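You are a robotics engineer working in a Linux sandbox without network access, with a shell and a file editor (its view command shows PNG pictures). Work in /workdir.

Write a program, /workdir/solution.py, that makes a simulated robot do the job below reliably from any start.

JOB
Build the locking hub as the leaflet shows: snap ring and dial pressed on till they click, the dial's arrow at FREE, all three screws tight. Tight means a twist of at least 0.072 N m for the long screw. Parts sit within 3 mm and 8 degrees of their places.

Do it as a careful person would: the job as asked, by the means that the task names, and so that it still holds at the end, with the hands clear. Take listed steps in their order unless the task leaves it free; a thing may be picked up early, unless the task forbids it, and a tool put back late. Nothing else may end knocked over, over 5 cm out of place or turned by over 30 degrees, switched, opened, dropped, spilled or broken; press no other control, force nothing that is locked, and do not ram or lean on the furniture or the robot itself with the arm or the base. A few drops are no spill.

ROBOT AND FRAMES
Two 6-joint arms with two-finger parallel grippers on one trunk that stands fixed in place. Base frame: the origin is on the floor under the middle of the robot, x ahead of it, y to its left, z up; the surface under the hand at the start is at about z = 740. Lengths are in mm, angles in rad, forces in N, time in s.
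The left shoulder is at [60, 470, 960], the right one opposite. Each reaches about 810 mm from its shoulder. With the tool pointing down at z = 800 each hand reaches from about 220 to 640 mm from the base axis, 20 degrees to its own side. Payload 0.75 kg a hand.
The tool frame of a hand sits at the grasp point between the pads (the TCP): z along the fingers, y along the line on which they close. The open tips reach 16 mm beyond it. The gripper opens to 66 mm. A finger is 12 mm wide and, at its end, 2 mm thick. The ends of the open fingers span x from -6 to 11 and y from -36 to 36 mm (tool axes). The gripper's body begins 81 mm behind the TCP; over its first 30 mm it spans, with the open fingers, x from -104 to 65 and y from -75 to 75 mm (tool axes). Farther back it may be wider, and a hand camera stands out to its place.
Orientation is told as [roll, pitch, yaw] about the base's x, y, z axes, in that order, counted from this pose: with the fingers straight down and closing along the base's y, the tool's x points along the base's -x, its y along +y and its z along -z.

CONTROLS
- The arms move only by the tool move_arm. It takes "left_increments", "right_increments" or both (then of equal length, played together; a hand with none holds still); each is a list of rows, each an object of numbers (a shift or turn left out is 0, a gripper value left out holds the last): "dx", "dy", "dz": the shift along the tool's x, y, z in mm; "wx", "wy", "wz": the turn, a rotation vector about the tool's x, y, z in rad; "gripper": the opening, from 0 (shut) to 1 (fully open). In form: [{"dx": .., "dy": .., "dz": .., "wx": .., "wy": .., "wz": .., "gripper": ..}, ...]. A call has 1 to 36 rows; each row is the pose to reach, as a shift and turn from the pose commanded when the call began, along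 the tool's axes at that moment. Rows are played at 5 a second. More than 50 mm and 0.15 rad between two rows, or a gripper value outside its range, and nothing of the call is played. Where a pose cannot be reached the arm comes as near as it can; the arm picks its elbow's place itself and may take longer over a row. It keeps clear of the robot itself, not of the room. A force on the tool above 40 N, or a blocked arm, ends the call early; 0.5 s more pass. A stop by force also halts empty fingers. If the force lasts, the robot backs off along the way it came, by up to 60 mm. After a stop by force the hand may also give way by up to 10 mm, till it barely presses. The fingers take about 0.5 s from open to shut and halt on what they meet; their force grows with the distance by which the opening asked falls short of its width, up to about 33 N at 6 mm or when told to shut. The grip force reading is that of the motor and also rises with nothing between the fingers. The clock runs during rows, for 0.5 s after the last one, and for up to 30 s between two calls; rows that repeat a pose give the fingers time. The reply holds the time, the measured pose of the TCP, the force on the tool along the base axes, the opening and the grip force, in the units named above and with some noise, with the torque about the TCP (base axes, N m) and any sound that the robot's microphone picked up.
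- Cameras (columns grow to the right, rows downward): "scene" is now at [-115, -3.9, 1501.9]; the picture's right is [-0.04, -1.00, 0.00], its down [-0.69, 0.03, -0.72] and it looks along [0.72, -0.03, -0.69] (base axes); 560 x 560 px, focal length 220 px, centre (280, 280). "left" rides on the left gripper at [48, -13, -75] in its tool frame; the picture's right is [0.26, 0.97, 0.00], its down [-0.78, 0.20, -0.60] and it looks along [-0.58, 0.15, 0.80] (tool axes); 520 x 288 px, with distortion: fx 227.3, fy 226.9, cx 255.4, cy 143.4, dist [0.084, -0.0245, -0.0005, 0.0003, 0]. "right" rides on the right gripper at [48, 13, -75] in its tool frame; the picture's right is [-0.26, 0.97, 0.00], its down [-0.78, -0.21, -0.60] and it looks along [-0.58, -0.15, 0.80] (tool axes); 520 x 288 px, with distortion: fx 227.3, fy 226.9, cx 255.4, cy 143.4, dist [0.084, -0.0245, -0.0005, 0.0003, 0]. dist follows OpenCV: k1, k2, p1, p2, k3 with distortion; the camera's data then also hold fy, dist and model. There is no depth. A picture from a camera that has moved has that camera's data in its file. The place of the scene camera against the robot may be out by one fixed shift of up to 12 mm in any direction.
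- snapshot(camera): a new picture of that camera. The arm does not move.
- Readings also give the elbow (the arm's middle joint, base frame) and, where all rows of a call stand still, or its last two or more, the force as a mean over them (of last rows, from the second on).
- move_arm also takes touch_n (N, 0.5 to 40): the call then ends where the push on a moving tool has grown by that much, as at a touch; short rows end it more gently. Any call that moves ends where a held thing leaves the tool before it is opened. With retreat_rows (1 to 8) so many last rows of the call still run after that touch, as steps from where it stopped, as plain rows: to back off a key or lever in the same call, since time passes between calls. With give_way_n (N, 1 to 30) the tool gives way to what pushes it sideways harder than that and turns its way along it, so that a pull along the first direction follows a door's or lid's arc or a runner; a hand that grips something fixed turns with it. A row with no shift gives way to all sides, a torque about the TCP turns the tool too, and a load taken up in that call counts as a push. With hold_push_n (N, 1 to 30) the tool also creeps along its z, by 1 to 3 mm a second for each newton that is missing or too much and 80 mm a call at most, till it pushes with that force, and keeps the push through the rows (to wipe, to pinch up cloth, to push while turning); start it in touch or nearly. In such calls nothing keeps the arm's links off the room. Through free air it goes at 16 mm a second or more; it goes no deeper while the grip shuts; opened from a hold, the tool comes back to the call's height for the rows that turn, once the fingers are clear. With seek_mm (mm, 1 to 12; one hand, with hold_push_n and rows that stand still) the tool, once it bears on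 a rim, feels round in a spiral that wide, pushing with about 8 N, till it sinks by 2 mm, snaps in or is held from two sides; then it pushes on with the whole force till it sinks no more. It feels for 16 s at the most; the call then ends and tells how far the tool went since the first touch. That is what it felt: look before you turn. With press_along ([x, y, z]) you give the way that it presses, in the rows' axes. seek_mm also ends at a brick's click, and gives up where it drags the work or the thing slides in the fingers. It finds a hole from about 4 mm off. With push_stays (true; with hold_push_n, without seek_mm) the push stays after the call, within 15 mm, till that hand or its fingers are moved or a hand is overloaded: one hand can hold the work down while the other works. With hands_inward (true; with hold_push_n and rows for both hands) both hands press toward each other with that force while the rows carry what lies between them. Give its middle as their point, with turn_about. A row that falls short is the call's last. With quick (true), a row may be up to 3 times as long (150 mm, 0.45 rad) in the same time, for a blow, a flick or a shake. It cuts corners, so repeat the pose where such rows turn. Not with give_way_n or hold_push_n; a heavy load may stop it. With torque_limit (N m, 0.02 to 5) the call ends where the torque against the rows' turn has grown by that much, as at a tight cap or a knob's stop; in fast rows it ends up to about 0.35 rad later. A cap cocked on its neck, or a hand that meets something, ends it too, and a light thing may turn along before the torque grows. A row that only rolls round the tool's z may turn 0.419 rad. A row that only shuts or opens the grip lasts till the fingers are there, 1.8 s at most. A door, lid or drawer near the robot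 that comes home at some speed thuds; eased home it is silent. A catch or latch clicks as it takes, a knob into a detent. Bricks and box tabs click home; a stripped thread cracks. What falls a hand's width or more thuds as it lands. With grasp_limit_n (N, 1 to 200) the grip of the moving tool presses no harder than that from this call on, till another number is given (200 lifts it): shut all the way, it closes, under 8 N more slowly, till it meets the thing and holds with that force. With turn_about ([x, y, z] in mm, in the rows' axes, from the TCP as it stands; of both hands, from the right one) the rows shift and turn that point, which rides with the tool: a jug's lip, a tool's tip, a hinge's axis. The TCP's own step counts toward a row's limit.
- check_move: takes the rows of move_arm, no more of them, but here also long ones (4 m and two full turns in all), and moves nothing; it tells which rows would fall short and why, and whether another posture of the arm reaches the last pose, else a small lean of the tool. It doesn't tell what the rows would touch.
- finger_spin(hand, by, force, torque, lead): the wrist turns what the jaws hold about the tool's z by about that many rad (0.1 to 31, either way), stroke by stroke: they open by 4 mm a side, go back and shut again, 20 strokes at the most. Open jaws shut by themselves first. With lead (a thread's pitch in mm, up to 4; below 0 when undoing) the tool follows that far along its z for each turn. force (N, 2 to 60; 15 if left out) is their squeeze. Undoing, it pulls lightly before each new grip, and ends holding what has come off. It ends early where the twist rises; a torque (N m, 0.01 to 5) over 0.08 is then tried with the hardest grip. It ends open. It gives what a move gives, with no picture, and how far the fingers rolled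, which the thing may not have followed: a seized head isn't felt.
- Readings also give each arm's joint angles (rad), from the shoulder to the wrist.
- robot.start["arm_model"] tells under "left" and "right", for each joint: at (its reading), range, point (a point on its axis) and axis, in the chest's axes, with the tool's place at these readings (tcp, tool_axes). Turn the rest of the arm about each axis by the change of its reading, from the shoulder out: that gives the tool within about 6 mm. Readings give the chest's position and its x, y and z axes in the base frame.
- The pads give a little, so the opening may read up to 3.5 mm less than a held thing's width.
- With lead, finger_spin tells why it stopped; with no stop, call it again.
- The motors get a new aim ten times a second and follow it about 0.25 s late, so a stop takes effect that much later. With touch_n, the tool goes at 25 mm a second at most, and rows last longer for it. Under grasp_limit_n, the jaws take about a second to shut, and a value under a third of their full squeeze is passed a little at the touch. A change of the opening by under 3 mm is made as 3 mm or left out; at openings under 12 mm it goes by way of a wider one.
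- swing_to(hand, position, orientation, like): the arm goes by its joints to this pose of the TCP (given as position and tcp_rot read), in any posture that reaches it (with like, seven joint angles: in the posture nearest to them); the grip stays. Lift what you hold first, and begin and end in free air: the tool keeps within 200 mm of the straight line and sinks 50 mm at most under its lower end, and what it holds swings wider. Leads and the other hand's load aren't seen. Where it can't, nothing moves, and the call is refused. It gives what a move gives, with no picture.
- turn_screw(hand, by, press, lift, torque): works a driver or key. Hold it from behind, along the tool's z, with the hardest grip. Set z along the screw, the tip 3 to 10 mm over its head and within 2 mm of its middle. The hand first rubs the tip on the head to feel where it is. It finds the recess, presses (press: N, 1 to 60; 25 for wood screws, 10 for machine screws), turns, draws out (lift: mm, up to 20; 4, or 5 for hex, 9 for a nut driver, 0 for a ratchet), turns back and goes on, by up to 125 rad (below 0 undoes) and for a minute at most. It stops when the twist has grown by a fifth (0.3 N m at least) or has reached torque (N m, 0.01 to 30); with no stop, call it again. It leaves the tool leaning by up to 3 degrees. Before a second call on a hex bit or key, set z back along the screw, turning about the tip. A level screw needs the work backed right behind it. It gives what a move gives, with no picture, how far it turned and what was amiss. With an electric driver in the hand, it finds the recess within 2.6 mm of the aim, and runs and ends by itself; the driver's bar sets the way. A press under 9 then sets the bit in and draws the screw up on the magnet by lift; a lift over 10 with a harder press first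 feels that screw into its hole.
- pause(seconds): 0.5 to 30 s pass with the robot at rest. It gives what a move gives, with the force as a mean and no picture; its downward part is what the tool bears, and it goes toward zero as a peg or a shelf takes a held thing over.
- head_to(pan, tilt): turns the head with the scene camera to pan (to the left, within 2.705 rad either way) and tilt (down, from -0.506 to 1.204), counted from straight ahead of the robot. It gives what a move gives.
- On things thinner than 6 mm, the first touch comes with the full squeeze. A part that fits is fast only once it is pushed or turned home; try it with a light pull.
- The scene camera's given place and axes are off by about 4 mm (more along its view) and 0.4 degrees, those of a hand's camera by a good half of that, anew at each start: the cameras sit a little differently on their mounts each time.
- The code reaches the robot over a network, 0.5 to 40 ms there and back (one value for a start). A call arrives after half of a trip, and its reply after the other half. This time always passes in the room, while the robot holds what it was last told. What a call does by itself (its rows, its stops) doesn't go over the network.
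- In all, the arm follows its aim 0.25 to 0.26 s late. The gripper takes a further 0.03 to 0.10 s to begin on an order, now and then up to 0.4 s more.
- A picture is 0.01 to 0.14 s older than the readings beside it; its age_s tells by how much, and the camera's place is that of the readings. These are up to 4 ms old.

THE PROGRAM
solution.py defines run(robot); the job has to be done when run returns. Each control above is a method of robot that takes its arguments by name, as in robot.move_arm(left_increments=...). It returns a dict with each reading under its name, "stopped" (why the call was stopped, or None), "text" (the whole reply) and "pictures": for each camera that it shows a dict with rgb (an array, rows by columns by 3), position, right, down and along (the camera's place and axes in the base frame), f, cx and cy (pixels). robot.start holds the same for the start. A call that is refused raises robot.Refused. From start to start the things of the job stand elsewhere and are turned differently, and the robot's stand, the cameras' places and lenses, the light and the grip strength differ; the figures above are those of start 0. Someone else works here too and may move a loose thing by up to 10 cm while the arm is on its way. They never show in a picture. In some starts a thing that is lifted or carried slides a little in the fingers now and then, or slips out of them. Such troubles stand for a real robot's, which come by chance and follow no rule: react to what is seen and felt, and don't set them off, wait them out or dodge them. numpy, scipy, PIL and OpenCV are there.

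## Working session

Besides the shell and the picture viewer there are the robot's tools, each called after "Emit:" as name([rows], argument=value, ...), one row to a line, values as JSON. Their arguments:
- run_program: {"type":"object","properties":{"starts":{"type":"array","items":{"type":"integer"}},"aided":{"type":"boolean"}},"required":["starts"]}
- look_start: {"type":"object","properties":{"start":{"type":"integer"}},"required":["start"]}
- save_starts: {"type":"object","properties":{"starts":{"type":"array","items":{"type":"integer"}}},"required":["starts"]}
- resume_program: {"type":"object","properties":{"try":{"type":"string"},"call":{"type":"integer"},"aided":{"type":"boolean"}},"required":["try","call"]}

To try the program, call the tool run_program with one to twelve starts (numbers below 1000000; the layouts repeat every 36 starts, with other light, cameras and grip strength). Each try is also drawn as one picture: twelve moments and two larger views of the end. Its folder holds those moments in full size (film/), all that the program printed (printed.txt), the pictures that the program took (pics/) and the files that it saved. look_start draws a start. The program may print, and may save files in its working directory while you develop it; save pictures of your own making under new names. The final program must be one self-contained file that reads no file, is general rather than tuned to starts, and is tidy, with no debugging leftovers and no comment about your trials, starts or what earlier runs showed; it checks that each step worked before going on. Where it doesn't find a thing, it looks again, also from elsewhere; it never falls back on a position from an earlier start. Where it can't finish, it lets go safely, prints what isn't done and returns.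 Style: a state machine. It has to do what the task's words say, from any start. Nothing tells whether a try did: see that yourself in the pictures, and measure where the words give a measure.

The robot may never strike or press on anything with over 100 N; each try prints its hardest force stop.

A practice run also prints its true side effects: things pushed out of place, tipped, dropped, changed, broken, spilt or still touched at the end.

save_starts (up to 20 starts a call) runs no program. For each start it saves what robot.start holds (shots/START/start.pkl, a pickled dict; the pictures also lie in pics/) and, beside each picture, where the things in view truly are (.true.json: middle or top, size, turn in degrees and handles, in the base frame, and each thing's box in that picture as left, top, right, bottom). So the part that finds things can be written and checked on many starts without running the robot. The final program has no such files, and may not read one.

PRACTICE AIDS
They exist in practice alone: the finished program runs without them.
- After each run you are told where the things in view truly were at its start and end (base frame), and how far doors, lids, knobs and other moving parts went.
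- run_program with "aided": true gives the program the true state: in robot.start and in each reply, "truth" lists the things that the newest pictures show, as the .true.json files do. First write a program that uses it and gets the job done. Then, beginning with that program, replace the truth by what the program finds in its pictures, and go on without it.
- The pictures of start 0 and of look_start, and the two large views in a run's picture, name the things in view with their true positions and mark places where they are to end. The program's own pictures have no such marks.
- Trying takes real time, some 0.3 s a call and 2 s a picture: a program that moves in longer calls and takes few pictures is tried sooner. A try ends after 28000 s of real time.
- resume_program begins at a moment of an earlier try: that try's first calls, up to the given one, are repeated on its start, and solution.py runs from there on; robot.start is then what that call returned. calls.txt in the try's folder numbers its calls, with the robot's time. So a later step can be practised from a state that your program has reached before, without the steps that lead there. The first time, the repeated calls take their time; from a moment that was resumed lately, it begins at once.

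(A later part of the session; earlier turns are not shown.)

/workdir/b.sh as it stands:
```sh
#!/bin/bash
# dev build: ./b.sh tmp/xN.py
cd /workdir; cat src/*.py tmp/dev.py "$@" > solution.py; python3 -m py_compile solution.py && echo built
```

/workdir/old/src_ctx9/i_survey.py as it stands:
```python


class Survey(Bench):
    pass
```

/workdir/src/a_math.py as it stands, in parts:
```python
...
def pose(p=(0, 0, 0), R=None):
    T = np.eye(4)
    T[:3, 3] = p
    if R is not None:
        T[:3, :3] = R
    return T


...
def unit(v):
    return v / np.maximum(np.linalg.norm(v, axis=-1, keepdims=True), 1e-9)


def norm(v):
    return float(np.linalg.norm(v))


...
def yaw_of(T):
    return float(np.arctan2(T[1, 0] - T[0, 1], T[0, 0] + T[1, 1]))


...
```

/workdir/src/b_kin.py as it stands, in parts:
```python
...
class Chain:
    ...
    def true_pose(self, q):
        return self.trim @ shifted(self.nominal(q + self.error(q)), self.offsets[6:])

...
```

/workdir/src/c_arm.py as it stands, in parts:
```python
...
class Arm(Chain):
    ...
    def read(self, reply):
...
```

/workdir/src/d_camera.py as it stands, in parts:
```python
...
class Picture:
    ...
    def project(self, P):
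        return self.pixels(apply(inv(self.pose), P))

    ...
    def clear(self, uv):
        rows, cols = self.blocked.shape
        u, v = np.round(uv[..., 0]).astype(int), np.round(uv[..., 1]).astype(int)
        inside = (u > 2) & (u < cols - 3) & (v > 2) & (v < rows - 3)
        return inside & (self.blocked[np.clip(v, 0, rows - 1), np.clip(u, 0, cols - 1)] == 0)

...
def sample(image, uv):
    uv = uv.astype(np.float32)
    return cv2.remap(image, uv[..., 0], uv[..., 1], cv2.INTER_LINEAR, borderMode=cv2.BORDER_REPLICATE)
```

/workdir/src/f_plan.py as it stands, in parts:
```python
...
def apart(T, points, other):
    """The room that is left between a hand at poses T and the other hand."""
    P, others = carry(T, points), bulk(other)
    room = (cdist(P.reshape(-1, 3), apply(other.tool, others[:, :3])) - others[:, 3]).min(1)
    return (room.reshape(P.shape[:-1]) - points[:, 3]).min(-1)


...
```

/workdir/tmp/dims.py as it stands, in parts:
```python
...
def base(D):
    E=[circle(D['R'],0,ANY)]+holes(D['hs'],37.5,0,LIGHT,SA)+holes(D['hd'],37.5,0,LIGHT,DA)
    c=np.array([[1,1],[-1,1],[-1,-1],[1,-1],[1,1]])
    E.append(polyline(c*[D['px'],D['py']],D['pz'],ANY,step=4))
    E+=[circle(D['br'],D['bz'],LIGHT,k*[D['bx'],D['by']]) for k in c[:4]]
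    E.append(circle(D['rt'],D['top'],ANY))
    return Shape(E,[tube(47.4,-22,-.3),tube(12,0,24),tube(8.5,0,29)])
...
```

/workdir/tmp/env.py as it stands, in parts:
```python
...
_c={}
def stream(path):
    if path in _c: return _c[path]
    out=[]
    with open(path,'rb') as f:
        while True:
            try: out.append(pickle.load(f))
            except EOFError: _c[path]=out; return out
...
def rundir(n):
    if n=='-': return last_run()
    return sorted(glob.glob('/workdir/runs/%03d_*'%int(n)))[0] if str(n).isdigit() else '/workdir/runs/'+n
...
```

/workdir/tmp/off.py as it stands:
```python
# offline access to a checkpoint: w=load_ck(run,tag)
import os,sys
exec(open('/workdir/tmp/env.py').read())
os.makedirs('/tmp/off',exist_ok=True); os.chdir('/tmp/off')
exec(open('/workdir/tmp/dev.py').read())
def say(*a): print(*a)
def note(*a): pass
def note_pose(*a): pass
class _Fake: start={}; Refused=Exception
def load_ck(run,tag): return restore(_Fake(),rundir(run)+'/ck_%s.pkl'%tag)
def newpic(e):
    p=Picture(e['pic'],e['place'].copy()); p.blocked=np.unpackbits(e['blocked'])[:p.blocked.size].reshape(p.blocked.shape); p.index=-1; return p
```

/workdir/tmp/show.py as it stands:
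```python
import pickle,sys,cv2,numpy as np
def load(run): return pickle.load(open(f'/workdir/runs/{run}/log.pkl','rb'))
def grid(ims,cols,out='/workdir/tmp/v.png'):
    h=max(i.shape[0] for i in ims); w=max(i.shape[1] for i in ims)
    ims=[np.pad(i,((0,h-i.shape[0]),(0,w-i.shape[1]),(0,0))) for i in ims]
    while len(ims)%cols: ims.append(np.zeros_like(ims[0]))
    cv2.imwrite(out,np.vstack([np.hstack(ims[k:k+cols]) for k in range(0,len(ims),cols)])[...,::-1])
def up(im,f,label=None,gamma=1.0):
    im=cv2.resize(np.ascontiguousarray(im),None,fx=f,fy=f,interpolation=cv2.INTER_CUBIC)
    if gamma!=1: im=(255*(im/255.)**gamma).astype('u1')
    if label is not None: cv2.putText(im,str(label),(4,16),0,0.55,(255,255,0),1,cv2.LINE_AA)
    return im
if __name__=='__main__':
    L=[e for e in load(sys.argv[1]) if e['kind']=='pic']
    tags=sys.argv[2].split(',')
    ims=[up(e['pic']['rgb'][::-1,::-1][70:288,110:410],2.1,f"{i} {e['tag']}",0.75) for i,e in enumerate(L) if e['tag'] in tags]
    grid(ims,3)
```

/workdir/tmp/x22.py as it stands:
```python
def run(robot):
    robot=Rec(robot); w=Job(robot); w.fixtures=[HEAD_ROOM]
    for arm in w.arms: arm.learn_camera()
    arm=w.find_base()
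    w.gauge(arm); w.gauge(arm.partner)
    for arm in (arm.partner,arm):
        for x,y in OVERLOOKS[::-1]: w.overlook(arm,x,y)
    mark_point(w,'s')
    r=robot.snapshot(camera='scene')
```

```bash
cd /workdir && grep -v "calibrated\|hub " runs/048_start1/dbg.txt | cut -c1-200; cat > tmp/t2.py <<'E'
exec(open('/workdir/tmp/env.py').read())
P=stream(rundir(sys.argv[1])+'/pics.pkl')[-12:]
ims=[cv2.resize(e['pic']['rgb'][::-1,::-1].copy(),None,fx=1,fy=1) for e in P]
rows=[np.hstack(ims[k:k+3]) for k in range(0,12,3)]
cv2.imwrite('/workdir/tmp/v.png',np.vstack(rows)[...,::-1])
E
python3 tmp/t2.py 048_start1
```

```text
mount left 0.98
mount right 0.97
base pic 2 score 0.90 [446.69 124.81 769.31  -0.03  -0.52  -2.68]
== s call 73 t 74 real 81
```

View /workdir/tmp/v.png

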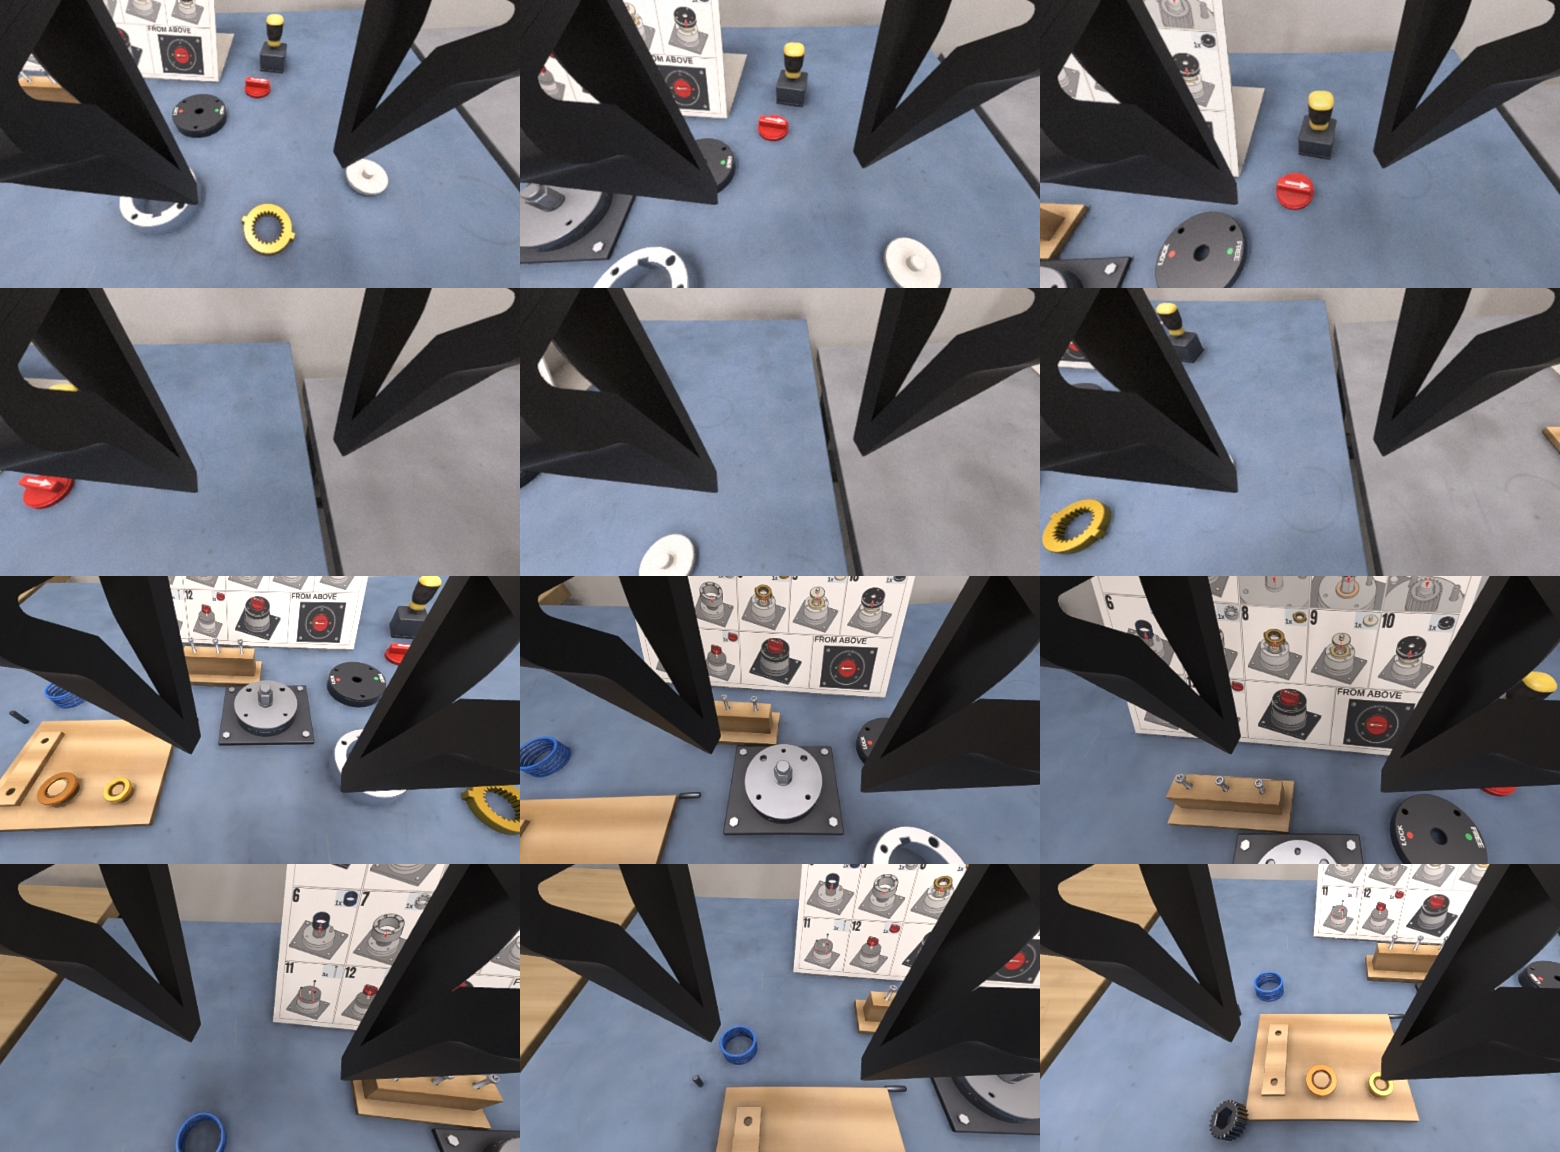

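```bash
cd /workdir && sed -i 's/^OVERLOOKS = .*/OVERLOOKS = [(220, 400), (360, 400), (500, 400), (500, 130), (360, 130), (220, 130)]/' src/i_survey.py && ./b.sh tmp/x22.py
```

```text
built
```

Emit:
run_program(starts=[0,2,5,6,8,10,11,13,14,17,18], aided=true)

```text
start 0: the program ran to its end; ended at 75 s after 74 calls; force stops 0; side effects: none; picture: runs/049_start0/film.png
truly, at the start (base frame, mm): dowel pin middle [429.0, 261.0, 765.0], turned 70.0 degrees; bronze thrust washer middle [386.0, 173.0, 766.0], turned -90.0 degrees; drive gear middle [331.0, 19.0, 750.0], turned -38.0 degrees; return spring middle [363.0, 305.0, 753.0], turned -169.0 degrees; hub body middle [412.0, -252.0, 757.0], turned -100.0 degrees; clutch ring middle [359.0, -393.0, 747.0], turned 104.0 degrees; nylon cam middle [481.0, -543.0, 753.0], turned -22.0 degrees; hub cover middle [598.0, -135.0, 750.0], turned -37.0 degrees; snap ring middle [381.0, 103.0, 767.0], turned -90.0 degrees; long screw middle [627.0, 186.0, 784.0], turned -76.0 degrees; long screw middle [637.0, 148.0, 784.0], turned -76.0 degrees; long screw middle [647.0, 109.0, 784.0], turned -76.0 degrees; hub dial middle [506.0, -432.0, 752.0], turned -170.0 degrees; gear board middle [421.0, 163.0, 753.0], turned -90.0 degrees; long screw holder middle [637.0, 148.0, 766.0], turned -76.0 degrees
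truly, at the end (base frame, mm): dowel pin middle [466.0, 19.0, 753.0], turned -149.0 degrees; dowel pin middle [429.0, 261.0, 765.0], turned 70.0 degrees; bronze thrust washer middle [386.0, 173.0, 766.0], turned -90.0 degrees; drive gear middle [331.0, 19.0, 750.0], turned -38.0 degrees; return spring middle [363.0, 305.0, 753.0], turned -169.0 degrees; hub body middle [412.0, -252.0, 757.0], turned -100.0 degrees; clutch ring middle [359.0, -393.0, 747.0], turned 104.0 degrees; nylon cam middle [481.0, -543.0, 753.0], turned -22.0 degrees; hub cover middle [598.0, -135.0, 750.0], turned -37.0 degrees; snap ring middle [381.0, 103.0, 767.0], turned -90.0 degrees; long screw middle [627.0, 186.0, 784.0], turned -76.0 degrees; long screw middle [637.0, 148.0, 784.0], turned -76.0 degrees; long screw middle [647.0, 109.0, 784.0], turned -76.0 degrees; hub dial middle [506.0, -432.0, 752.0], turned -170.0 degrees; gear board middle [421.0, 163.0, 753.0], turned -90.0 degrees; stubby screwdriver middle [605.0, -362.0, 794.0], turned -63.0 degrees

start 2: the program ran to its end; ended at 78 s after 74 calls; force stops 0; side effects: none; picture: runs/049_start2/film.png
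truly, at the start (base frame, mm): dowel pin middle [393.0, 91.0, 761.0], turned 17.0 degrees; dowel pin middle [602.0, 339.0, 753.0], turned 128.0 degrees; bronze thrust washer middle [304.0, 326.0, 766.0], turned -90.0 degrees; drive gear middle [332.0, 462.0, 750.0], turned 33.0 degrees; return spring middle [310.0, 24.0, 753.0], turned -15.0 degrees; hub body middle [314.0, 142.0, 757.0], turned 170.0 degrees; clutch ring middle [381.0, -191.0, 747.0], turned -105.0 degrees; nylon cam middle [369.0, -295.0, 753.0], turned -64.0 degrees; hub cover middle [560.0, 71.0, 750.0], turned 133.0 degrees; snap ring middle [299.0, 256.0, 767.0], turned -90.0 degrees; long screw middle [522.0, 193.0, 784.0], turned -89.0 degrees; hub dial middle [487.0, -211.0, 752.0], turned -167.0 degrees; stubby screwdriver middle [515.0, -96.0, 794.0], turned -66.0 degrees; screwdriver holder middle [512.0, -93.0, 760.0], turned -59.0 degrees; gear board middle [339.0, 316.0, 753.0], turned -90.0 degrees; long screw holder middle [522.0, 233.0, 766.0], turned -89.0 degrees
truly, at the end (base frame, mm): dowel pin middle [602.0, 339.0, 753.0], turned 128.0 degrees; bronze thrust washer middle [304.0, 326.0, 766.0], turned -90.0 degrees; drive gear middle [332.0, 462.0, 750.0], turned 33.0 degrees; return spring middle [310.0, 24.0, 753.0], turned -15.0 degrees; hub body middle [314.0, 142.0, 757.0], turned 170.0 degrees; clutch ring middle [381.0, -191.0, 747.0], turned -105.0 degrees; nylon cam middle [369.0, -295.0, 753.0], turned -64.0 degrees; hub cover middle [560.0, 71.0, 750.0], turned 133.0 degrees; snap ring middle [299.0, 256.0, 767.0], turned -90.0 degrees; long screw middle [521.0, 273.0, 784.0], turned -89.0 degrees; long screw middle [522.0, 233.0, 784.0], turned -89.0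 degrees; long screw middle [522.0, 193.0, 784.0], turned -89.0 degrees; hub dial middle [487.0, -211.0, 752.0], turned -167.0 degrees; gear board middle [339.0, 316.0, 753.0], turned -90.0 degrees; long screw holder middle [522.0, 233.0, 766.0], turned -89.0 degrees

start 5: the program ran to its end; ended at 80 s after 76 calls; force stops 0; side effects: none; picture: runs/049_start5/film.png
truly, at the start (base frame, mm): dowel pin middle [387.0, 155.0, 765.0], turned 27.0 degrees; dowel pin middle [299.0, 250.0, 744.0], turned 54.0 degrees; bronze thrust washer middle [389.0, 285.0, 766.0], turned -126.0 degrees; drive gear middle [387.0, -8.0, 750.0], turned 160.0 degrees; return spring middle [338.0, 67.0, 753.0], turned 167.0 degrees; hub body middle [404.0, -150.0, 757.0], turned 47.0 degrees; clutch ring middle [441.0, -341.0, 747.0], turned 169.0 degrees; nylon cam middle [471.0, -481.0, 753.0], turned -26.0 degrees; hub cover middle [621.0, -44.0, 750.0], turned -118.0 degrees; snap ring middle [344.0, 231.0, 767.0], turned -126.0 degrees; long screw middle [634.0, 207.0, 784.0], turned -97.0 degrees; long screw middle [629.0, 167.0, 784.0], turned -97.0 degrees; long screw middle [624.0, 127.0, 784.0], turned -97.0 degrees; hub dial middle [525.0, -211.0, 752.0], turned -157.0 degrees; gear board middle [412.0, 257.0, 753.0], turned -126.0 degrees; stubby screwdriver middle [616.0, -228.0, 794.0], turned -111.0 degrees
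truly, at the end (base frame, mm): bronze thrust washer middle [389.0, 285.0, 766.0], turned -126.0 degrees; drive gear middle [387.0, -8.0, 750.0], turned 160.0 degrees; return spring middle [338.0, 67.0, 753.0], turned 167.0 degrees; hub body middle [404.0, -150.0, 757.0], turned 47.0 degrees; clutch ring middle [441.0, -341.0, 747.0], turned 169.0 degrees; nylon cam middle [471.0, -481.0, 753.0], turned -26.0 degrees; hub cover middle [621.0, -44.0, 750.0], turned -118.0 degrees; snap ring middle [344.0, 231.0, 767.0], turned -126.0 degrees; long screw middle [634.0, 207.0, 784.0], turned -97.0 degrees; long screw middle [629.0, 167.0, 784.0], turned -97.0 degrees; long screw middle [624.0, 127.0, 784.0], turned -97.0 degrees; hub dial middle [525.0, -211.0, 752.0], turned -157.0 degrees; gear board middle [412.0, 257.0, 753.0], turned -126.0 degrees

start 6: the program ran to its end; ended at 72 s after 72 calls; force stops 0; side effects: none; picture: runs/049_start6/film.png
truly, at the start (base frame, mm): dowel pin middle [571.0, 341.0, 753.0], turned 38.0 degrees; dowel pin middle [428.0, 141.0, 753.0], turned 19.0 degrees; bronze thrust washer middle [412.0, 257.0, 766.0], turned -77.0 degrees; drive gear middle [389.0, 34.0, 750.0], turned -22.0 degrees; return spring middle [470.0, 33.0, 758.0], turned 87.0 degrees; hub body middle [467.0, -82.0, 757.0], turned -79.0 degrees; clutch ring middle [405.0, -249.0, 747.0], turned 48.0 degrees; nylon cam middle [513.0, -414.0, 753.0], turned -52.0 degrees; hub cover middle [609.0, -81.0, 750.0], turned -101.0 degrees; snap ring middle [423.0, 187.0, 767.0], turned -77.0 degrees; long screw middle [614.0, 274.0, 784.0], turned -101.0 degrees; long screw middle [606.0, 235.0, 784.0], turned -101.0 degrees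; long screw middle [598.0, 196.0, 784.0], turned -101.0 degrees; hub dial middle [589.0, -192.0, 752.0], turned -97.0 degrees; gear board middle [448.0, 255.0, 753.0], turned -77.0 degrees; long screw holder middle [606.0, 235.0, 766.0], turned -101.0 degrees
truly, at the end (base frame, mm): dowel pin middle [571.0, 341.0, 753.0], turned 38.0 degrees; bronze thrust washer middle [412.0, 257.0, 766.0], turned -77.0 degrees; drive gear middle [389.0, 34.0, 750.0], turned -22.0 degrees; return spring middle [470.0, 33.0, 758.0], turned 87.0 degrees; hub body middle [467.0, -82.0, 757.0], turned -79.0 degrees; clutch ring middle [405.0, -249.0, 747.0], turned 48.0 degrees; nylon cam middle [513.0, -414.0, 753.0], turned -52.0 degrees; hub cover middle [609.0, -81.0, 750.0], turned -101.0 degrees; snap ring middle [423.0, 187.0, 767.0], turned -77.0 degrees; long screw middle [614.0, 274.0, 784.0], turned -101.0 degrees; long screw middle [606.0, 235.0, 784.0], turned -101.0 degrees; long screw middle [598.0, 196.0, 784.0], turned -101.0 degrees; hub dial middle [589.0, -192.0, 752.0], turned -97.0 degrees; gear board middle [448.0, 255.0, 753.0], turned -77.0 degrees; stubby screwdriver middle [600.0, -280.0, 794.0], turned -57.0 degrees; screwdriver holder middle [596.0, -278.0, 760.0], turned -50.0 degrees

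start 8: the program ran to its end; ended at 78 s after 77 calls; force stops 0; side effects: none; picture: runs/049_start8/film.png
truly, at the start (base frame, mm): bronze thrust washer middle [334.0, 277.0, 766.0], turned -90.0 degrees; drive gear middle [517.0, 61.0, 755.0], turned -114.0 degrees; return spring middle [317.0, 7.0, 753.0], turned 43.0 degrees; hub body middle [405.0, -356.0, 757.0], turned 6.0 degrees; clutch ring middle [314.0, -126.0, 747.0], turned 176.0 degrees; nylon cam middle [530.0, -25.0, 753.0], turned -77.0 degrees; hub cover middle [422.0, -93.0, 750.0], turned 10.0 degrees; snap ring middle [329.0, 207.0, 767.0], turned -90.0 degrees; long screw middle [557.0, 281.0, 784.0], turned -109.0 degrees; long screw middle [544.0, 244.0, 784.0], turned -109.0 degrees; long screw middle [531.0, 206.0, 784.0], turned -109.0 degrees; hub dial middle [385.0, -251.0, 752.0], turned -118.0 degrees; stubby screwdriver middle [584.0, -175.0, 794.0], turned -93.0 degrees; screwdriver holder middle [583.0, -171.0, 760.0], turned -87.0 degrees; gear board middle [369.0, 266.0, 753.0], turned -90.0 degrees; long screw holder middle [544.0, 244.0, 766.0], turned -109.0 degrees
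truly, at the end (base frame, mm): dowel pin middle [271.0, 319.0, 753.0], turned 10.0 degrees; bronze thrust washer middle [334.0, 277.0, 766.0], turned -90.0 degrees; drive gear middle [517.0, 61.0, 755.0], turned -114.0 degrees; return spring middle [317.0, 7.0, 753.0], turned 43.0 degrees; hub body middle [405.0, -356.0, 757.0], turned 6.0 degrees; clutch ring middle [314.0, -126.0, 747.0], turned 176.0 degrees; nylon cam middle [530.0, -25.0, 753.0], turned -77.0 degrees; hub cover middle [422.0, -93.0, 750.0], turned 10.0 degrees; snap ring middle [329.0, 207.0, 767.0], turned -90.0 degrees; long screw middle [557.0, 281.0, 784.0], turned -109.0 degrees; long screw middle [544.0, 244.0, 784.0], turned -109.0 degrees; long screw middle [531.0, 206.0, 784.0], turned -109.0 degrees; hub dial middle [385.0, -251.0, 752.0], turned -118.0 degrees; gear board middle [369.0, 266.0, 753.0], turned -90.0 degrees; long screw holder middle [544.0, 244.0, 766.0], turned -109.0 degrees

start 10: the program ran to its end; ended at 73 s after 72 calls; force stops 0; side effects: none; picture: runs/049_start10/film.png
truly, at the start (base frame, mm): dowel pin middle [452.0, 330.0, 765.0], turned -114.0 degrees; bronze thrust washer middle [351.0, 308.0, 766.0], turned -89.0 degrees; drive gear middle [472.0, 261.0, 758.0], turned 168.0 degrees; return spring middle [415.0, 413.0, 761.0], turned 180.0 degrees; hub body middle [379.0, 2.0, 757.0], turned -21.0 degrees; clutch ring middle [350.0, -187.0, 747.0], turned -99.0 degrees; nylon cam middle [372.0, -356.0, 753.0], turned -25.0 degrees; hub cover middle [603.0, 8.0, 750.0], turned -79.0 degrees; long screw middle [605.0, 263.0, 784.0], turned -72.0 degrees; long screw middle [617.0, 225.0, 784.0], turned -72.0 degrees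; hub dial middle [538.0, -198.0, 752.0], turned -103.0 degrees; gear board middle [387.0, 299.0, 753.0], turned -89.0 degrees; stubby screwdriver middle [555.0, -277.0, 794.0], turned -97.0 degrees; screwdriver holder middle [554.0, -273.0, 760.0], turned -90.0 degrees; long screw holder middle [617.0, 225.0, 766.0], turned -72.0 degrees
truly, at the end (base frame, mm): dowel pin middle [452.0, 330.0, 765.0], turned -114.0 degrees; bronze thrust washer middle [351.0, 308.0, 766.0], turned -89.0 degrees; drive gear middle [472.0, 261.0, 758.0], turned 168.0 degrees; return spring middle [415.0, 413.0, 761.0], turned 180.0 degrees; hub body middle [379.0, 2.0, 757.0], turned -21.0 degrees; clutch ring middle [350.0, -187.0, 747.0], turned -99.0 degrees; nylon cam middle [372.0, -356.0, 753.0], turned -25.0 degrees; hub cover middle [603.0, 8.0, 750.0], turned -79.0 degrees; long screw middle [605.0, 263.0, 784.0], turned -72.0 degrees; long screw middle [617.0, 225.0, 784.0], turned -72.0 degrees; long screw middle [629.0, 187.0, 784.0], turned -72.0 degrees; hub dial middle [538.0, -198.0, 752.0], turned -103.0 degrees; gear board middle [387.0, 299.0, 753.0], turned -89.0 degrees; stubby screwdriver middle [555.0, -277.0, 794.0], turned -97.0 degrees; screwdriver holder middle [554.0, -273.0, 760.0], turned -90.0 degrees

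start 11: the program ran to its end; ended at 76 s after 74 calls; force stops 0; side effects: none; picture: runs/049_start11/film.png
truly, at the start (base frame, mm): dowel pin middle [392.0, 68.0, 753.0], turned -169.0 degrees; bronze thrust washer middle [378.0, 340.0, 766.0], turned -65.0 degrees; drive gear middle [422.0, 158.0, 754.0], turned -118.0 degrees; return spring middle [623.0, 53.0, 753.0], turned -135.0 degrees; hub body middle [396.0, -41.0, 757.0], turned 21.0 degrees; clutch ring middle [391.0, -192.0, 747.0], turned -42.0 degrees; nylon cam middle [355.0, -328.0, 753.0], turned 0.0 degrees; hub cover middle [519.0, -357.0, 750.0], turned -6.0 degrees; snap ring middle [403.0, 274.0, 767.0], turned -65.0 degrees; long screw middle [610.0, 281.0, 784.0], turned -94.0 degrees; long screw middle [607.0, 241.0, 784.0], turned -94.0 degrees; long screw middle [604.0, 201.0, 784.0], turned -94.0 degrees; hub dial middle [551.0, -72.0, 752.0], turned -125.0 degrees; gear board middle [414.0, 346.0, 753.0], turned -65.0 degrees; stubby screwdriver middle [627.0, -194.0, 794.0], turned -83.0 degrees; long screw holder middle [607.0, 241.0, 766.0], turned -94.0 degrees
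truly, at the end (base frame, mm): bronze thrust washer middle [378.0, 340.0, 766.0], turned -65.0 degrees; drive gear middle [422.0, 158.0, 754.0], turned -118.0 degrees; return spring middle [623.0, 53.0, 753.0], turned -135.0 degrees; hub body middle [396.0, -41.0, 757.0], turned 21.0 degrees; clutch ring middle [391.0, -192.0, 747.0], turned -42.0 degrees; nylon cam middle [355.0, -328.0, 753.0], turned 0.0 degrees; hub cover middle [519.0, -357.0, 750.0], turned -6.0 degrees; snap ring middle [403.0, 274.0, 767.0], turned -65.0 degrees; long screw middle [610.0, 281.0, 784.0], turned -94.0 degrees; long screw middle [607.0, 241.0, 784.0], turned -94.0 degrees; long screw middle [604.0, 201.0, 784.0], turned -94.0 degrees; hub dial middle [551.0, -72.0, 752.0], turned -125.0 degrees; gear board middle [414.0, 346.0, 753.0], turned -65.0 degrees

start 13: the program ran to its end; ended at 74 s after 74 calls; force stops 0; side effects: none; picture: runs/049_start13/film.png
truly, at the start (base frame, mm): dowel pin middle [530.0, 38.0, 753.0], turned -26.0 degrees; dowel pin middle [281.0, 178.0, 753.0], turned -174.0 degrees; bronze thrust washer middle [362.0, 134.0, 766.0], turned -85.0 degrees; drive gear middle [482.0, 151.0, 757.0], turned 65.0 degrees; return spring middle [345.0, -109.0, 753.0], turned 7.0 degrees; hub body middle [385.0, -296.0, 757.0], turned 18.0 degrees; clutch ring middle [378.0, -467.0, 747.0], turned -54.0 degrees; nylon cam middle [619.0, -522.0, 753.0], turned 5.0 degrees; hub cover middle [589.0, -184.0, 750.0], turned 150.0 degrees; snap ring middle [362.0, 64.0, 767.0], turned -85.0 degrees; long screw middle [566.0, 215.0, 784.0], turned -93.0 degrees; long screw middle [563.0, 175.0, 784.0], turned -93.0 degrees; long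 screw middle [561.0, 135.0, 784.0], turned -93.0 degrees; hub dial middle [487.0, -433.0, 752.0], turned 59.0 degrees; gear board middle [397.0, 127.0, 753.0], turned -85.0 degrees; long screw holder middle [563.0, 175.0, 766.0], turned -93.0 degrees
truly, at the end (base frame, mm): dowel pin middle [530.0, 38.0, 753.0], turned -26.0 degrees; dowel pin middle [281.0, 178.0, 753.0], turned -174.0 degrees; bronze thrust washer middle [362.0, 134.0, 766.0], turned -85.0 degrees; drive gear middle [482.0, 151.0, 757.0], turned 65.0 degrees; return spring middle [345.0, -109.0, 753.0], turned 7.0 degrees; hub body middle [385.0, -296.0, 757.0], turned 18.0 degrees; clutch ring middle [378.0, -467.0, 747.0], turned -54.0 degrees; nylon cam middle [619.0, -522.0, 753.0], turned 5.0 degrees; hub cover middle [589.0, -184.0, 750.0], turned 150.0 degrees; snap ring middle [362.0, 64.0, 767.0], turned -85.0 degrees; long screw middle [566.0, 215.0, 784.0], turned -93.0 degrees; long screw middle [563.0, 175.0, 784.0], turned -93.0 degrees; long screw middle [561.0, 135.0, 784.0], turned -93.0 degrees; hub dial middle [487.0, -433.0, 752.0], turned 59.0 degrees; gear board middle [397.0, 127.0, 753.0], turned -85.0 degrees; stubby screwdriver middle [617.0, -400.0, 794.0], turned -117.0 degrees

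start 14: the program ran to its end; ended at 77 s after 74 calls; force stops 0; side effects: none; picture: runs/049_start14/film.png
truly, at the start (base frame, mm): dowel pin middle [672.0, 249.0, 753.0], turned 105.0 degrees; dowel pin middle [402.0, 471.0, 753.0], turned -23.0 degrees; bronze thrust washer middle [364.0, 381.0, 766.0], turned -100.0 degrees; drive gear middle [440.0, 152.0, 757.0], turned 25.0 degrees; return spring middle [465.0, 279.0, 763.0], turned 168.0 degrees; hub body middle [390.0, -65.0, 757.0], turned 92.0 degrees; clutch ring middle [323.0, -289.0, 747.0], turned -115.0 degrees; nylon cam middle [326.0, -173.0, 753.0], turned 142.0 degrees; hub cover middle [558.0, -67.0, 750.0], turned 0.0 degrees; snap ring middle [348.0, 313.0, 767.0], turned -100.0 degrees; long screw middle [578.0, 329.0, 784.0], turned -88.0 degrees; long screw middle [579.0, 289.0, 784.0], turned -88.0 degrees; long screw middle [581.0, 249.0, 784.0], turned -88.0 degrees; hub dial middle [559.0, -267.0, 752.0], turned 65.0 degrees; stubby screwdriver middle [480.0, -192.0, 794.0], turned -95.0 degrees; screwdriver holder middle [479.0, -187.0, 760.0], turned -88.0 degrees
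truly, at the end (base frame, mm): dowel pin middle [672.0, 249.0, 753.0], turned 105.0 degrees; dowel pin middle [402.0, 471.0, 753.0], turned -23.0 degrees; bronze thrust washer middle [364.0, 381.0, 766.0], turned -100.0 degrees; drive gear middle [440.0, 152.0, 757.0], turned 25.0 degrees; return spring middle [465.0, 279.0, 763.0], turned 168.0 degrees; hub body middle [390.0, -65.0, 757.0], turned 92.0 degrees; clutch ring middle [323.0, -289.0, 747.0], turned -115.0 degrees; nylon cam middle [326.0, -173.0, 753.0], turned 142.0 degrees; hub cover middle [558.0, -67.0, 750.0], turned 0.0 degrees; snap ring middle [348.0, 313.0, 767.0], turned -100.0 degrees; long screw middle [578.0, 329.0, 784.0], turned -88.0 degrees; long screw middle [579.0, 289.0, 784.0], turned -88.0 degrees; long screw middle [581.0, 249.0, 784.0], turned -88.0 degrees; hub dial middle [559.0, -267.0, 752.0], turned 65.0 degrees; gear board middle [397.0, 366.0, 753.0], turned -100.0 degrees; stubby screwdriver middle [480.0, -192.0, 794.0], turned -95.0 degrees

start 17: the program ran to its end; ended at 79 s after 74 calls; force stops 0; side effects: none; picture: runs/049_start17/film.png
truly, at the start (base frame, mm): dowel pin middle [275.0, 312.0, 753.0], turned 34.0 degrees; bronze thrust washer middle [365.0, 186.0, 766.0], turned -87.0 degrees; drive gear middle [375.0, 29.0, 750.0], turned -59.0 degrees; return spring middle [322.0, -128.0, 753.0], turned -138.0 degrees; hub body middle [446.0, -332.0, 757.0], turned 140.0 degrees; clutch ring middle [267.0, -260.0, 747.0], turned -75.0 degrees; nylon cam middle [331.0, -523.0, 753.0], turned 68.0 degrees; hub cover middle [572.0, -41.0, 750.0], turned -45.0 degrees; snap ring middle [364.0, 116.0, 767.0], turned -87.0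 degrees; long screw middle [595.0, 174.0, 784.0], turned -85.0 degrees; long screw middle [598.0, 134.0, 784.0], turned -85.0 degrees; long screw middle [601.0, 95.0, 784.0], turned -85.0 degrees; hub dial middle [491.0, -189.0, 752.0], turned 104.0 degrees; stubby screwdriver middle [581.0, -252.0, 794.0], turned -64.0 degrees; gear board middle [401.0, 178.0, 753.0], turned -87.0 degrees; screwdriver holder middle [578.0, -250.0, 760.0], turned -58.0 degrees
truly, at the end (base frame, mm): dowel pin middle [275.0, 312.0, 753.0], turned 34.0 degrees; bronze thrust washer middle [365.0, 186.0, 766.0], turned -87.0 degrees; drive gear middle [375.0, 29.0, 750.0], turned -59.0 degrees; return spring middle [322.0, -128.0, 753.0], turned -138.0 degrees; hub body middle [446.0, -332.0, 757.0], turned 140.0 degrees; clutch ring middle [267.0, -260.0, 747.0], turned -75.0 degrees; nylon cam middle [331.0, -523.0, 753.0], turned 68.0 degrees; hub cover middle [572.0, -41.0, 750.0], turned -45.0 degrees; snap ring middle [364.0, 116.0, 767.0], turned -87.0 degrees; long screw middle [595.0, 174.0, 784.0], turned -85.0 degrees; long screw middle [598.0, 134.0, 784.0], turned -85.0 degrees; hub dial middle [491.0, -189.0, 752.0], turned 104.0 degrees; gear board middle [401.0, 178.0, 753.0], turned -87.0 degrees; stubby screwdriver middle [581.0, -252.0, 794.0], turned -64.0 degrees; screwdriver holder middle [578.0, -250.0, 760.0], turned -58.0 degrees

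start 18: the program ran to its end; ended at 77 s after 73 calls; force stops 0; side effects: none; picture: runs/049_start18/film.png
truly, at the start (base frame, mm): dowel pin middle [345.0, 29.0, 753.0], turned 165.0 degrees; bronze thrust washer middle [356.0, 249.0, 766.0], turned -92.0 degrees; drive gear middle [291.0, 210.0, 750.0], turned 117.0 degrees; return spring middle [475.0, 74.0, 757.0], turned 106.0 degrees; hub body middle [391.0, -132.0, 757.0], turned -72.0 degrees; clutch ring middle [413.0, -278.0, 747.0], turned 83.0 degrees; nylon cam middle [341.0, -490.0, 753.0], turned 129.0 degrees; hub cover middle [539.0, -137.0, 750.0], turned 177.0 degrees; snap ring middle [348.0, 179.0, 767.0], turned -92.0 degrees; long screw middle [578.0, 201.0, 784.0], turned -89.0 degrees; hub dial middle [522.0, -268.0, 752.0], turned 168.0 degrees; gear board middle [391.0, 238.0, 753.0], turned -92.0 degrees; long screw holder middle [579.0, 161.0, 766.0], turned -89.0 degrees
truly, at the end (base frame, mm): dowel pin middle [402.0, 245.0, 765.0], turned 124.0 degrees; bronze thrust washer middle [356.0, 249.0, 766.0], turned -92.0 degrees; drive gear middle [291.0, 210.0, 750.0], turned 117.0 degrees; return spring middle [475.0, 74.0, 757.0], turned 106.0 degrees; hub body middle [391.0, -132.0, 757.0], turned -72.0 degrees; clutch ring middle [413.0, -278.0, 747.0], turned 83.0 degrees; nylon cam middle [341.0, -490.0, 753.0], turned 129.0 degrees; hub cover middle [539.0, -137.0, 750.0], turned 177.0 degrees; snap ring middle [348.0, 179.0, 767.0], turned -92.0 degrees; long screw middle [578.0, 201.0, 784.0], turned -89.0 degrees; long screw middle [579.0, 161.0, 784.0], turned -89.0 degrees; long screw middle [579.0, 121.0, 784.0], turned -89.0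 degrees; hub dial middle [522.0, -268.0, 752.0], turned 168.0 degrees; gear board middle [391.0, 238.0, 753.0], turned -92.0 degrees
```

```bash
cd /workdir && for d in runs/049_*; do echo $d $(grep "hub " $d/dbg.txt | awk '{print $6}') $(grep calibrated $d/dbg.txt | tail -1 | awk '{print $4,$(NF-1),$NF}') $(grep "==\|TEXT\|NO CH\|STOP" $d/dbg.txt | cut -c1-120); done
```

```text
runs/049_start0 0.86 0.87 0.89 0.90 0.87 0.85 0.85 0.78 0.69 [495.92 -65.71] == s call 73 t 75 real 77
runs/049_start10 0.92 0.89 0.89 0.88 0.89 0.89 0.88 0.85 0.73 [502.02 89.04] == s call 71 t 73 real 73
runs/049_start11 0.92 0.86 0.85 0.77 0.87 0.90 0.88 0.86 0.93 [491.41 81.66] == s call 73 t 76 real 73
runs/049_start13 0.89 0.88 0.87 0.86 0.89 0.89 0.92 0.87 0.97 [496.19 -62.36] == s call 73 t 74 real 76
runs/049_start14 0.90 0.87 0.85 0.81 0.82 0.84 0.79 0.80 0.89 86.5 ] == s call 73 t 77 real 78
runs/049_start17 0.92 0.90 0.88 0.87 0.92 0.90 0.91 0.87 0.87 [446.7 -66.04] == s call 73 t 79 real 77
runs/049_start18 0.85 0.83 0.78 0.79 0.92 0.84 0.88 0.84 0.91 [498.85 -9.63] == s call 72 t 77 real 79
runs/049_start2 0.93 0.92 0.91 0.88 0.93 0.87 0.87 0.87 0.97 [446.75 88.56] == s call 73 t 78 real 81
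runs/049_start5 0.91 0.88 0.88 0.87 0.91 0.91 0.90 0.86 1.00 [497.95 -9.18] == s call 75 t 80 real 83
runs/049_start6 0.90 0.46 0.86 0.82 0.86 0.85 0.80 0.78 1.16 [545.92 33.22] == s call 71 t 72 real 77
runs/049_start8 0.83 0.80 0.80 0.76 0.86 0.81 0.80 0.81 1.15 [445.97 36.54] == s call 76 t 78 real 80
```

```bash
cd /workdir && cat > tmp/sv.py <<'E'
# survey data: w, pictures, truth = load_survey(run)
exec(open('/workdir/tmp/off.py').read())
SRUNS=['048_start1']+['049_start%d'%k for k in (0,2,5,6,8,10,11,13,14,17,18)]
def load_survey(run):
    w=load_ck(run,'s'); P=stream(rundir(run)+'/pics.pkl'); pics=[]; truth=[]
    for k,e in enumerate(P):
        for t in e['truth'] or []:
            if not any(u['name']==t['name'] and norm(np.array(u['centre'])-t['centre'])<5 for u in truth): truth.append(t)
        if k<2: continue
        arm=w.arms[e['side']=='right']; p=newpic(e); p.pose=arm.true_pose(e['q'])@arm.mount; p.index=k; p.side=e['side']; pics.append(p)
    _c.clear()
    return w,pics,truth
E
cat > tmp/t3.py <<'E'
exec(open('/workdir/tmp/sv.py').read())
for r in SRUNS[:12]:
    w,pics,truth=load_survey(r)
    for t in truth:
        if r==SRUNS[0] and t['name'] in ('hub leaflet','gear board','long screw holder','screwdriver holder'): print(t)
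        elif t['name']=='hub leaflet': print(r,np.round(np.array(t['centre'][:2])-w.base.pose[:2,3]),t['yaw'],t['size'],t['tilt'],np.round(np.degrees(yaw_of(w.base.pose)),1))
        elif t['tilt']>8 : print('    ',r,t['name'],t['centre'],t['tilt'],t['foot_top_z'],t['size'])
w,pics,truth=load_survey('049_start10')
# orthographic mosaics at table height
def ortho(p,z=740):
    X,Y=np.meshgrid(np.arange(900,150,-1.5),np.arange(700,-700,-1.5),indexing='ij'); P=np.stack([X,Y,0*X+z],-1)
    uv=p.project(P); ok=p.clear(uv); ray=unit(P-p.pose[:3,3]); wgt=ok*(-ray[...,2])**6/np.linalg.norm(P-p.pose[:3,3],axis=-1)
    return sample(p.rgb,uv),wgt
O=[ortho(p) for p in pics[-12:]]; W=np.array([o[1] for o in O]); I=np.array([o[0] for o in O])
best=np.take_along_axis(I,W.argmax(0)[None,...,None],0)[0]*(W.max(0)>0)[...,None]
cv2.imwrite('/workdir/tmp/v.png',best.astype('u1')[...,::-1])
E
python3 tmp/t3.py
```

```text
     048_start1 dowel pin [433.0, 255.0, 744.0] 90 [739.0, 749.0] [8.0, 8.0, 26.0]
     048_start1 drive gear [278.0, 482.0, 756.0] 24 [737.0, 776.0] [38.0, 37.0, 20.0]
{'name': 'gear board', 'centre': [355.0, 368.0, 753.0], 'size': [200.0, 150.0, 27.0], 'yaw': -89.0, 'tilt': 0, 'foot_top_z': [740.0, 767.0]}
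{'name': 'long screw holder', 'centre': [538.0, 214.0, 766.0], 'size': [140.0, 60.0, 52.0], 'yaw': -94.0, 'tilt': 0, 'foot_top_z': [740.0, 792.0]}
     048_start1 stubby screwdriver [658.0, -155.0, 794.0] 84 [745.0, 843.0] [95.0, 36.0, 33.0]
{'name': 'screwdriver holder', 'centre': [657.0, -151.0, 760.0], 'size': [50.0, 50.0, 40.0], 'yaw': -102.0, 'tilt': 0, 'foot_top_z': [740.0, 780.0]}
{'name': 'hub leaflet', 'centre': [717.0, 162.0, 873.0], 'size': [420.0, 193.0, 265.0], 'yaw': -96.0, 'tilt': 0, 'foot_top_z': [740.0, 1005.0]}
     049_start0 stubby screwdriver [605.0, -362.0, 794.0] 84 [745.0, 843.0] [95.0, 36.0, 33.0]
049_start0 [352.  29.] -89.0 [420.0, 193.0, 265.0] 0 0.2
     049_start2 stubby screwdriver [515.0, -96.0, 794.0] 84 [745.0, 843.0] [95.0, 36.0, 33.0]
049_start2 [317. -56.] -88.0 [420.0, 193.0, 265.0] 0 0.2
     049_start5 dowel pin [299.0, 250.0, 744.0] 90 [739.0, 749.0] [8.0, 8.0, 26.0]
     049_start5 stubby screwdriver [616.0, -228.0, 794.0] 84 [745.0, 843.0] [95.0, 36.0, 33.0]
049_start5 [331.  -4.] -84.0 [420.0, 193.0, 265.0] 0 0.6
     049_start6 return spring [470.0, 33.0, 758.0] 12 [740.0, 776.0] [49.0, 49.0, 26.0]
     049_start6 stubby screwdriver [600.0, -280.0, 794.0] 84 [745.0, 843.0] [95.0, 36.0, 33.0]
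049_start6 [322. -89.] -86.0 [420.0, 193.0, 265.0] 0 0.1
     049_start8 drive gear [517.0, 61.0, 755.0] 16 [738.0, 771.0] [38.0, 37.0, 20.0]
     049_start8 stubby screwdriver [584.0, -175.0, 794.0] 84 [745.0, 843.0] [95.0, 36.0, 33.0]
049_start8 [282.  15.] -88.0 [420.0, 193.0, 265.0] 0 0.2
     049_start10 drive gear [472.0, 261.0, 758.0] 32 [738.0, 778.0] [38.0, 37.0, 20.0]
     049_start10 return spring [415.0, 413.0, 761.0] 20 [740.0, 782.0] [49.0, 49.0, 26.0]
     049_start10 stubby screwdriver [555.0, -277.0, 794.0] 84 [745.0, 843.0] [95.0, 36.0, 33.0]
049_start10 [295. -84.] -94.0 [420.0, 193.0, 265.0] 0 0.1
     049_start11 drive gear [422.0, 158.0, 754.0] 15 [738.0, 770.0] [38.0, 37.0, 20.0]
     049_start11 stubby screwdriver [627.0, -194.0, 794.0] 84 [745.0, 843.0] [95.0, 36.0, 33.0]
049_start11 [285. -69.] -91.0 [420.0, 193.0, 265.0] 0 -0.3
     049_start13 drive gear [482.0, 151.0, 757.0] 28 [736.0, 778.0] [38.0, 37.0, 20.0]
     049_start13 stubby screwdriver [617.0, -400.0, 794.0] 84 [745.0, 843.0] [95.0, 36.0, 33.0]
049_start13 [325.  14.] -82.0 [420.0, 193.0, 265.0] 0 0.6
     049_start14 drive gear [440.0, 152.0, 757.0] 26 [738.0, 776.0] [38.0, 37.0, 20.0]
     049_start14 return spring [465.0, 279.0, 763.0] 29 [739.0, 787.0] [49.0, 49.0, 26.0]
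     049_start14 stubby screwdriver [480.0, -192.0, 794.0] 84 [745.0, 843.0] [95.0, 36.0, 33.0]
049_start14 [302. -93.] -83.0 [420.0, 193.0, 265.0] 0 0.3
     049_start17 stubby screwdriver [581.0, -252.0, 794.0] 84 [745.0, 843.0] [95.0, 36.0, 33.0]
049_start17 [336.  -2.] -92.0 [420.0, 193.0, 265.0] 0 -0.0
     049_start18 return spring [475.0, 74.0, 757.0] 11 [739.0, 776.0] [49.0, 49.0, 26.0]
     049_start18 stubby screwdriver [631.0, -351.0, 794.0] 84 [745.0, 843.0] [95.0, 36.0, 33.0]
049_start18 [ 310. -102.] -86.0 [420.0, 193.0, 265.0] 0 0.6
```

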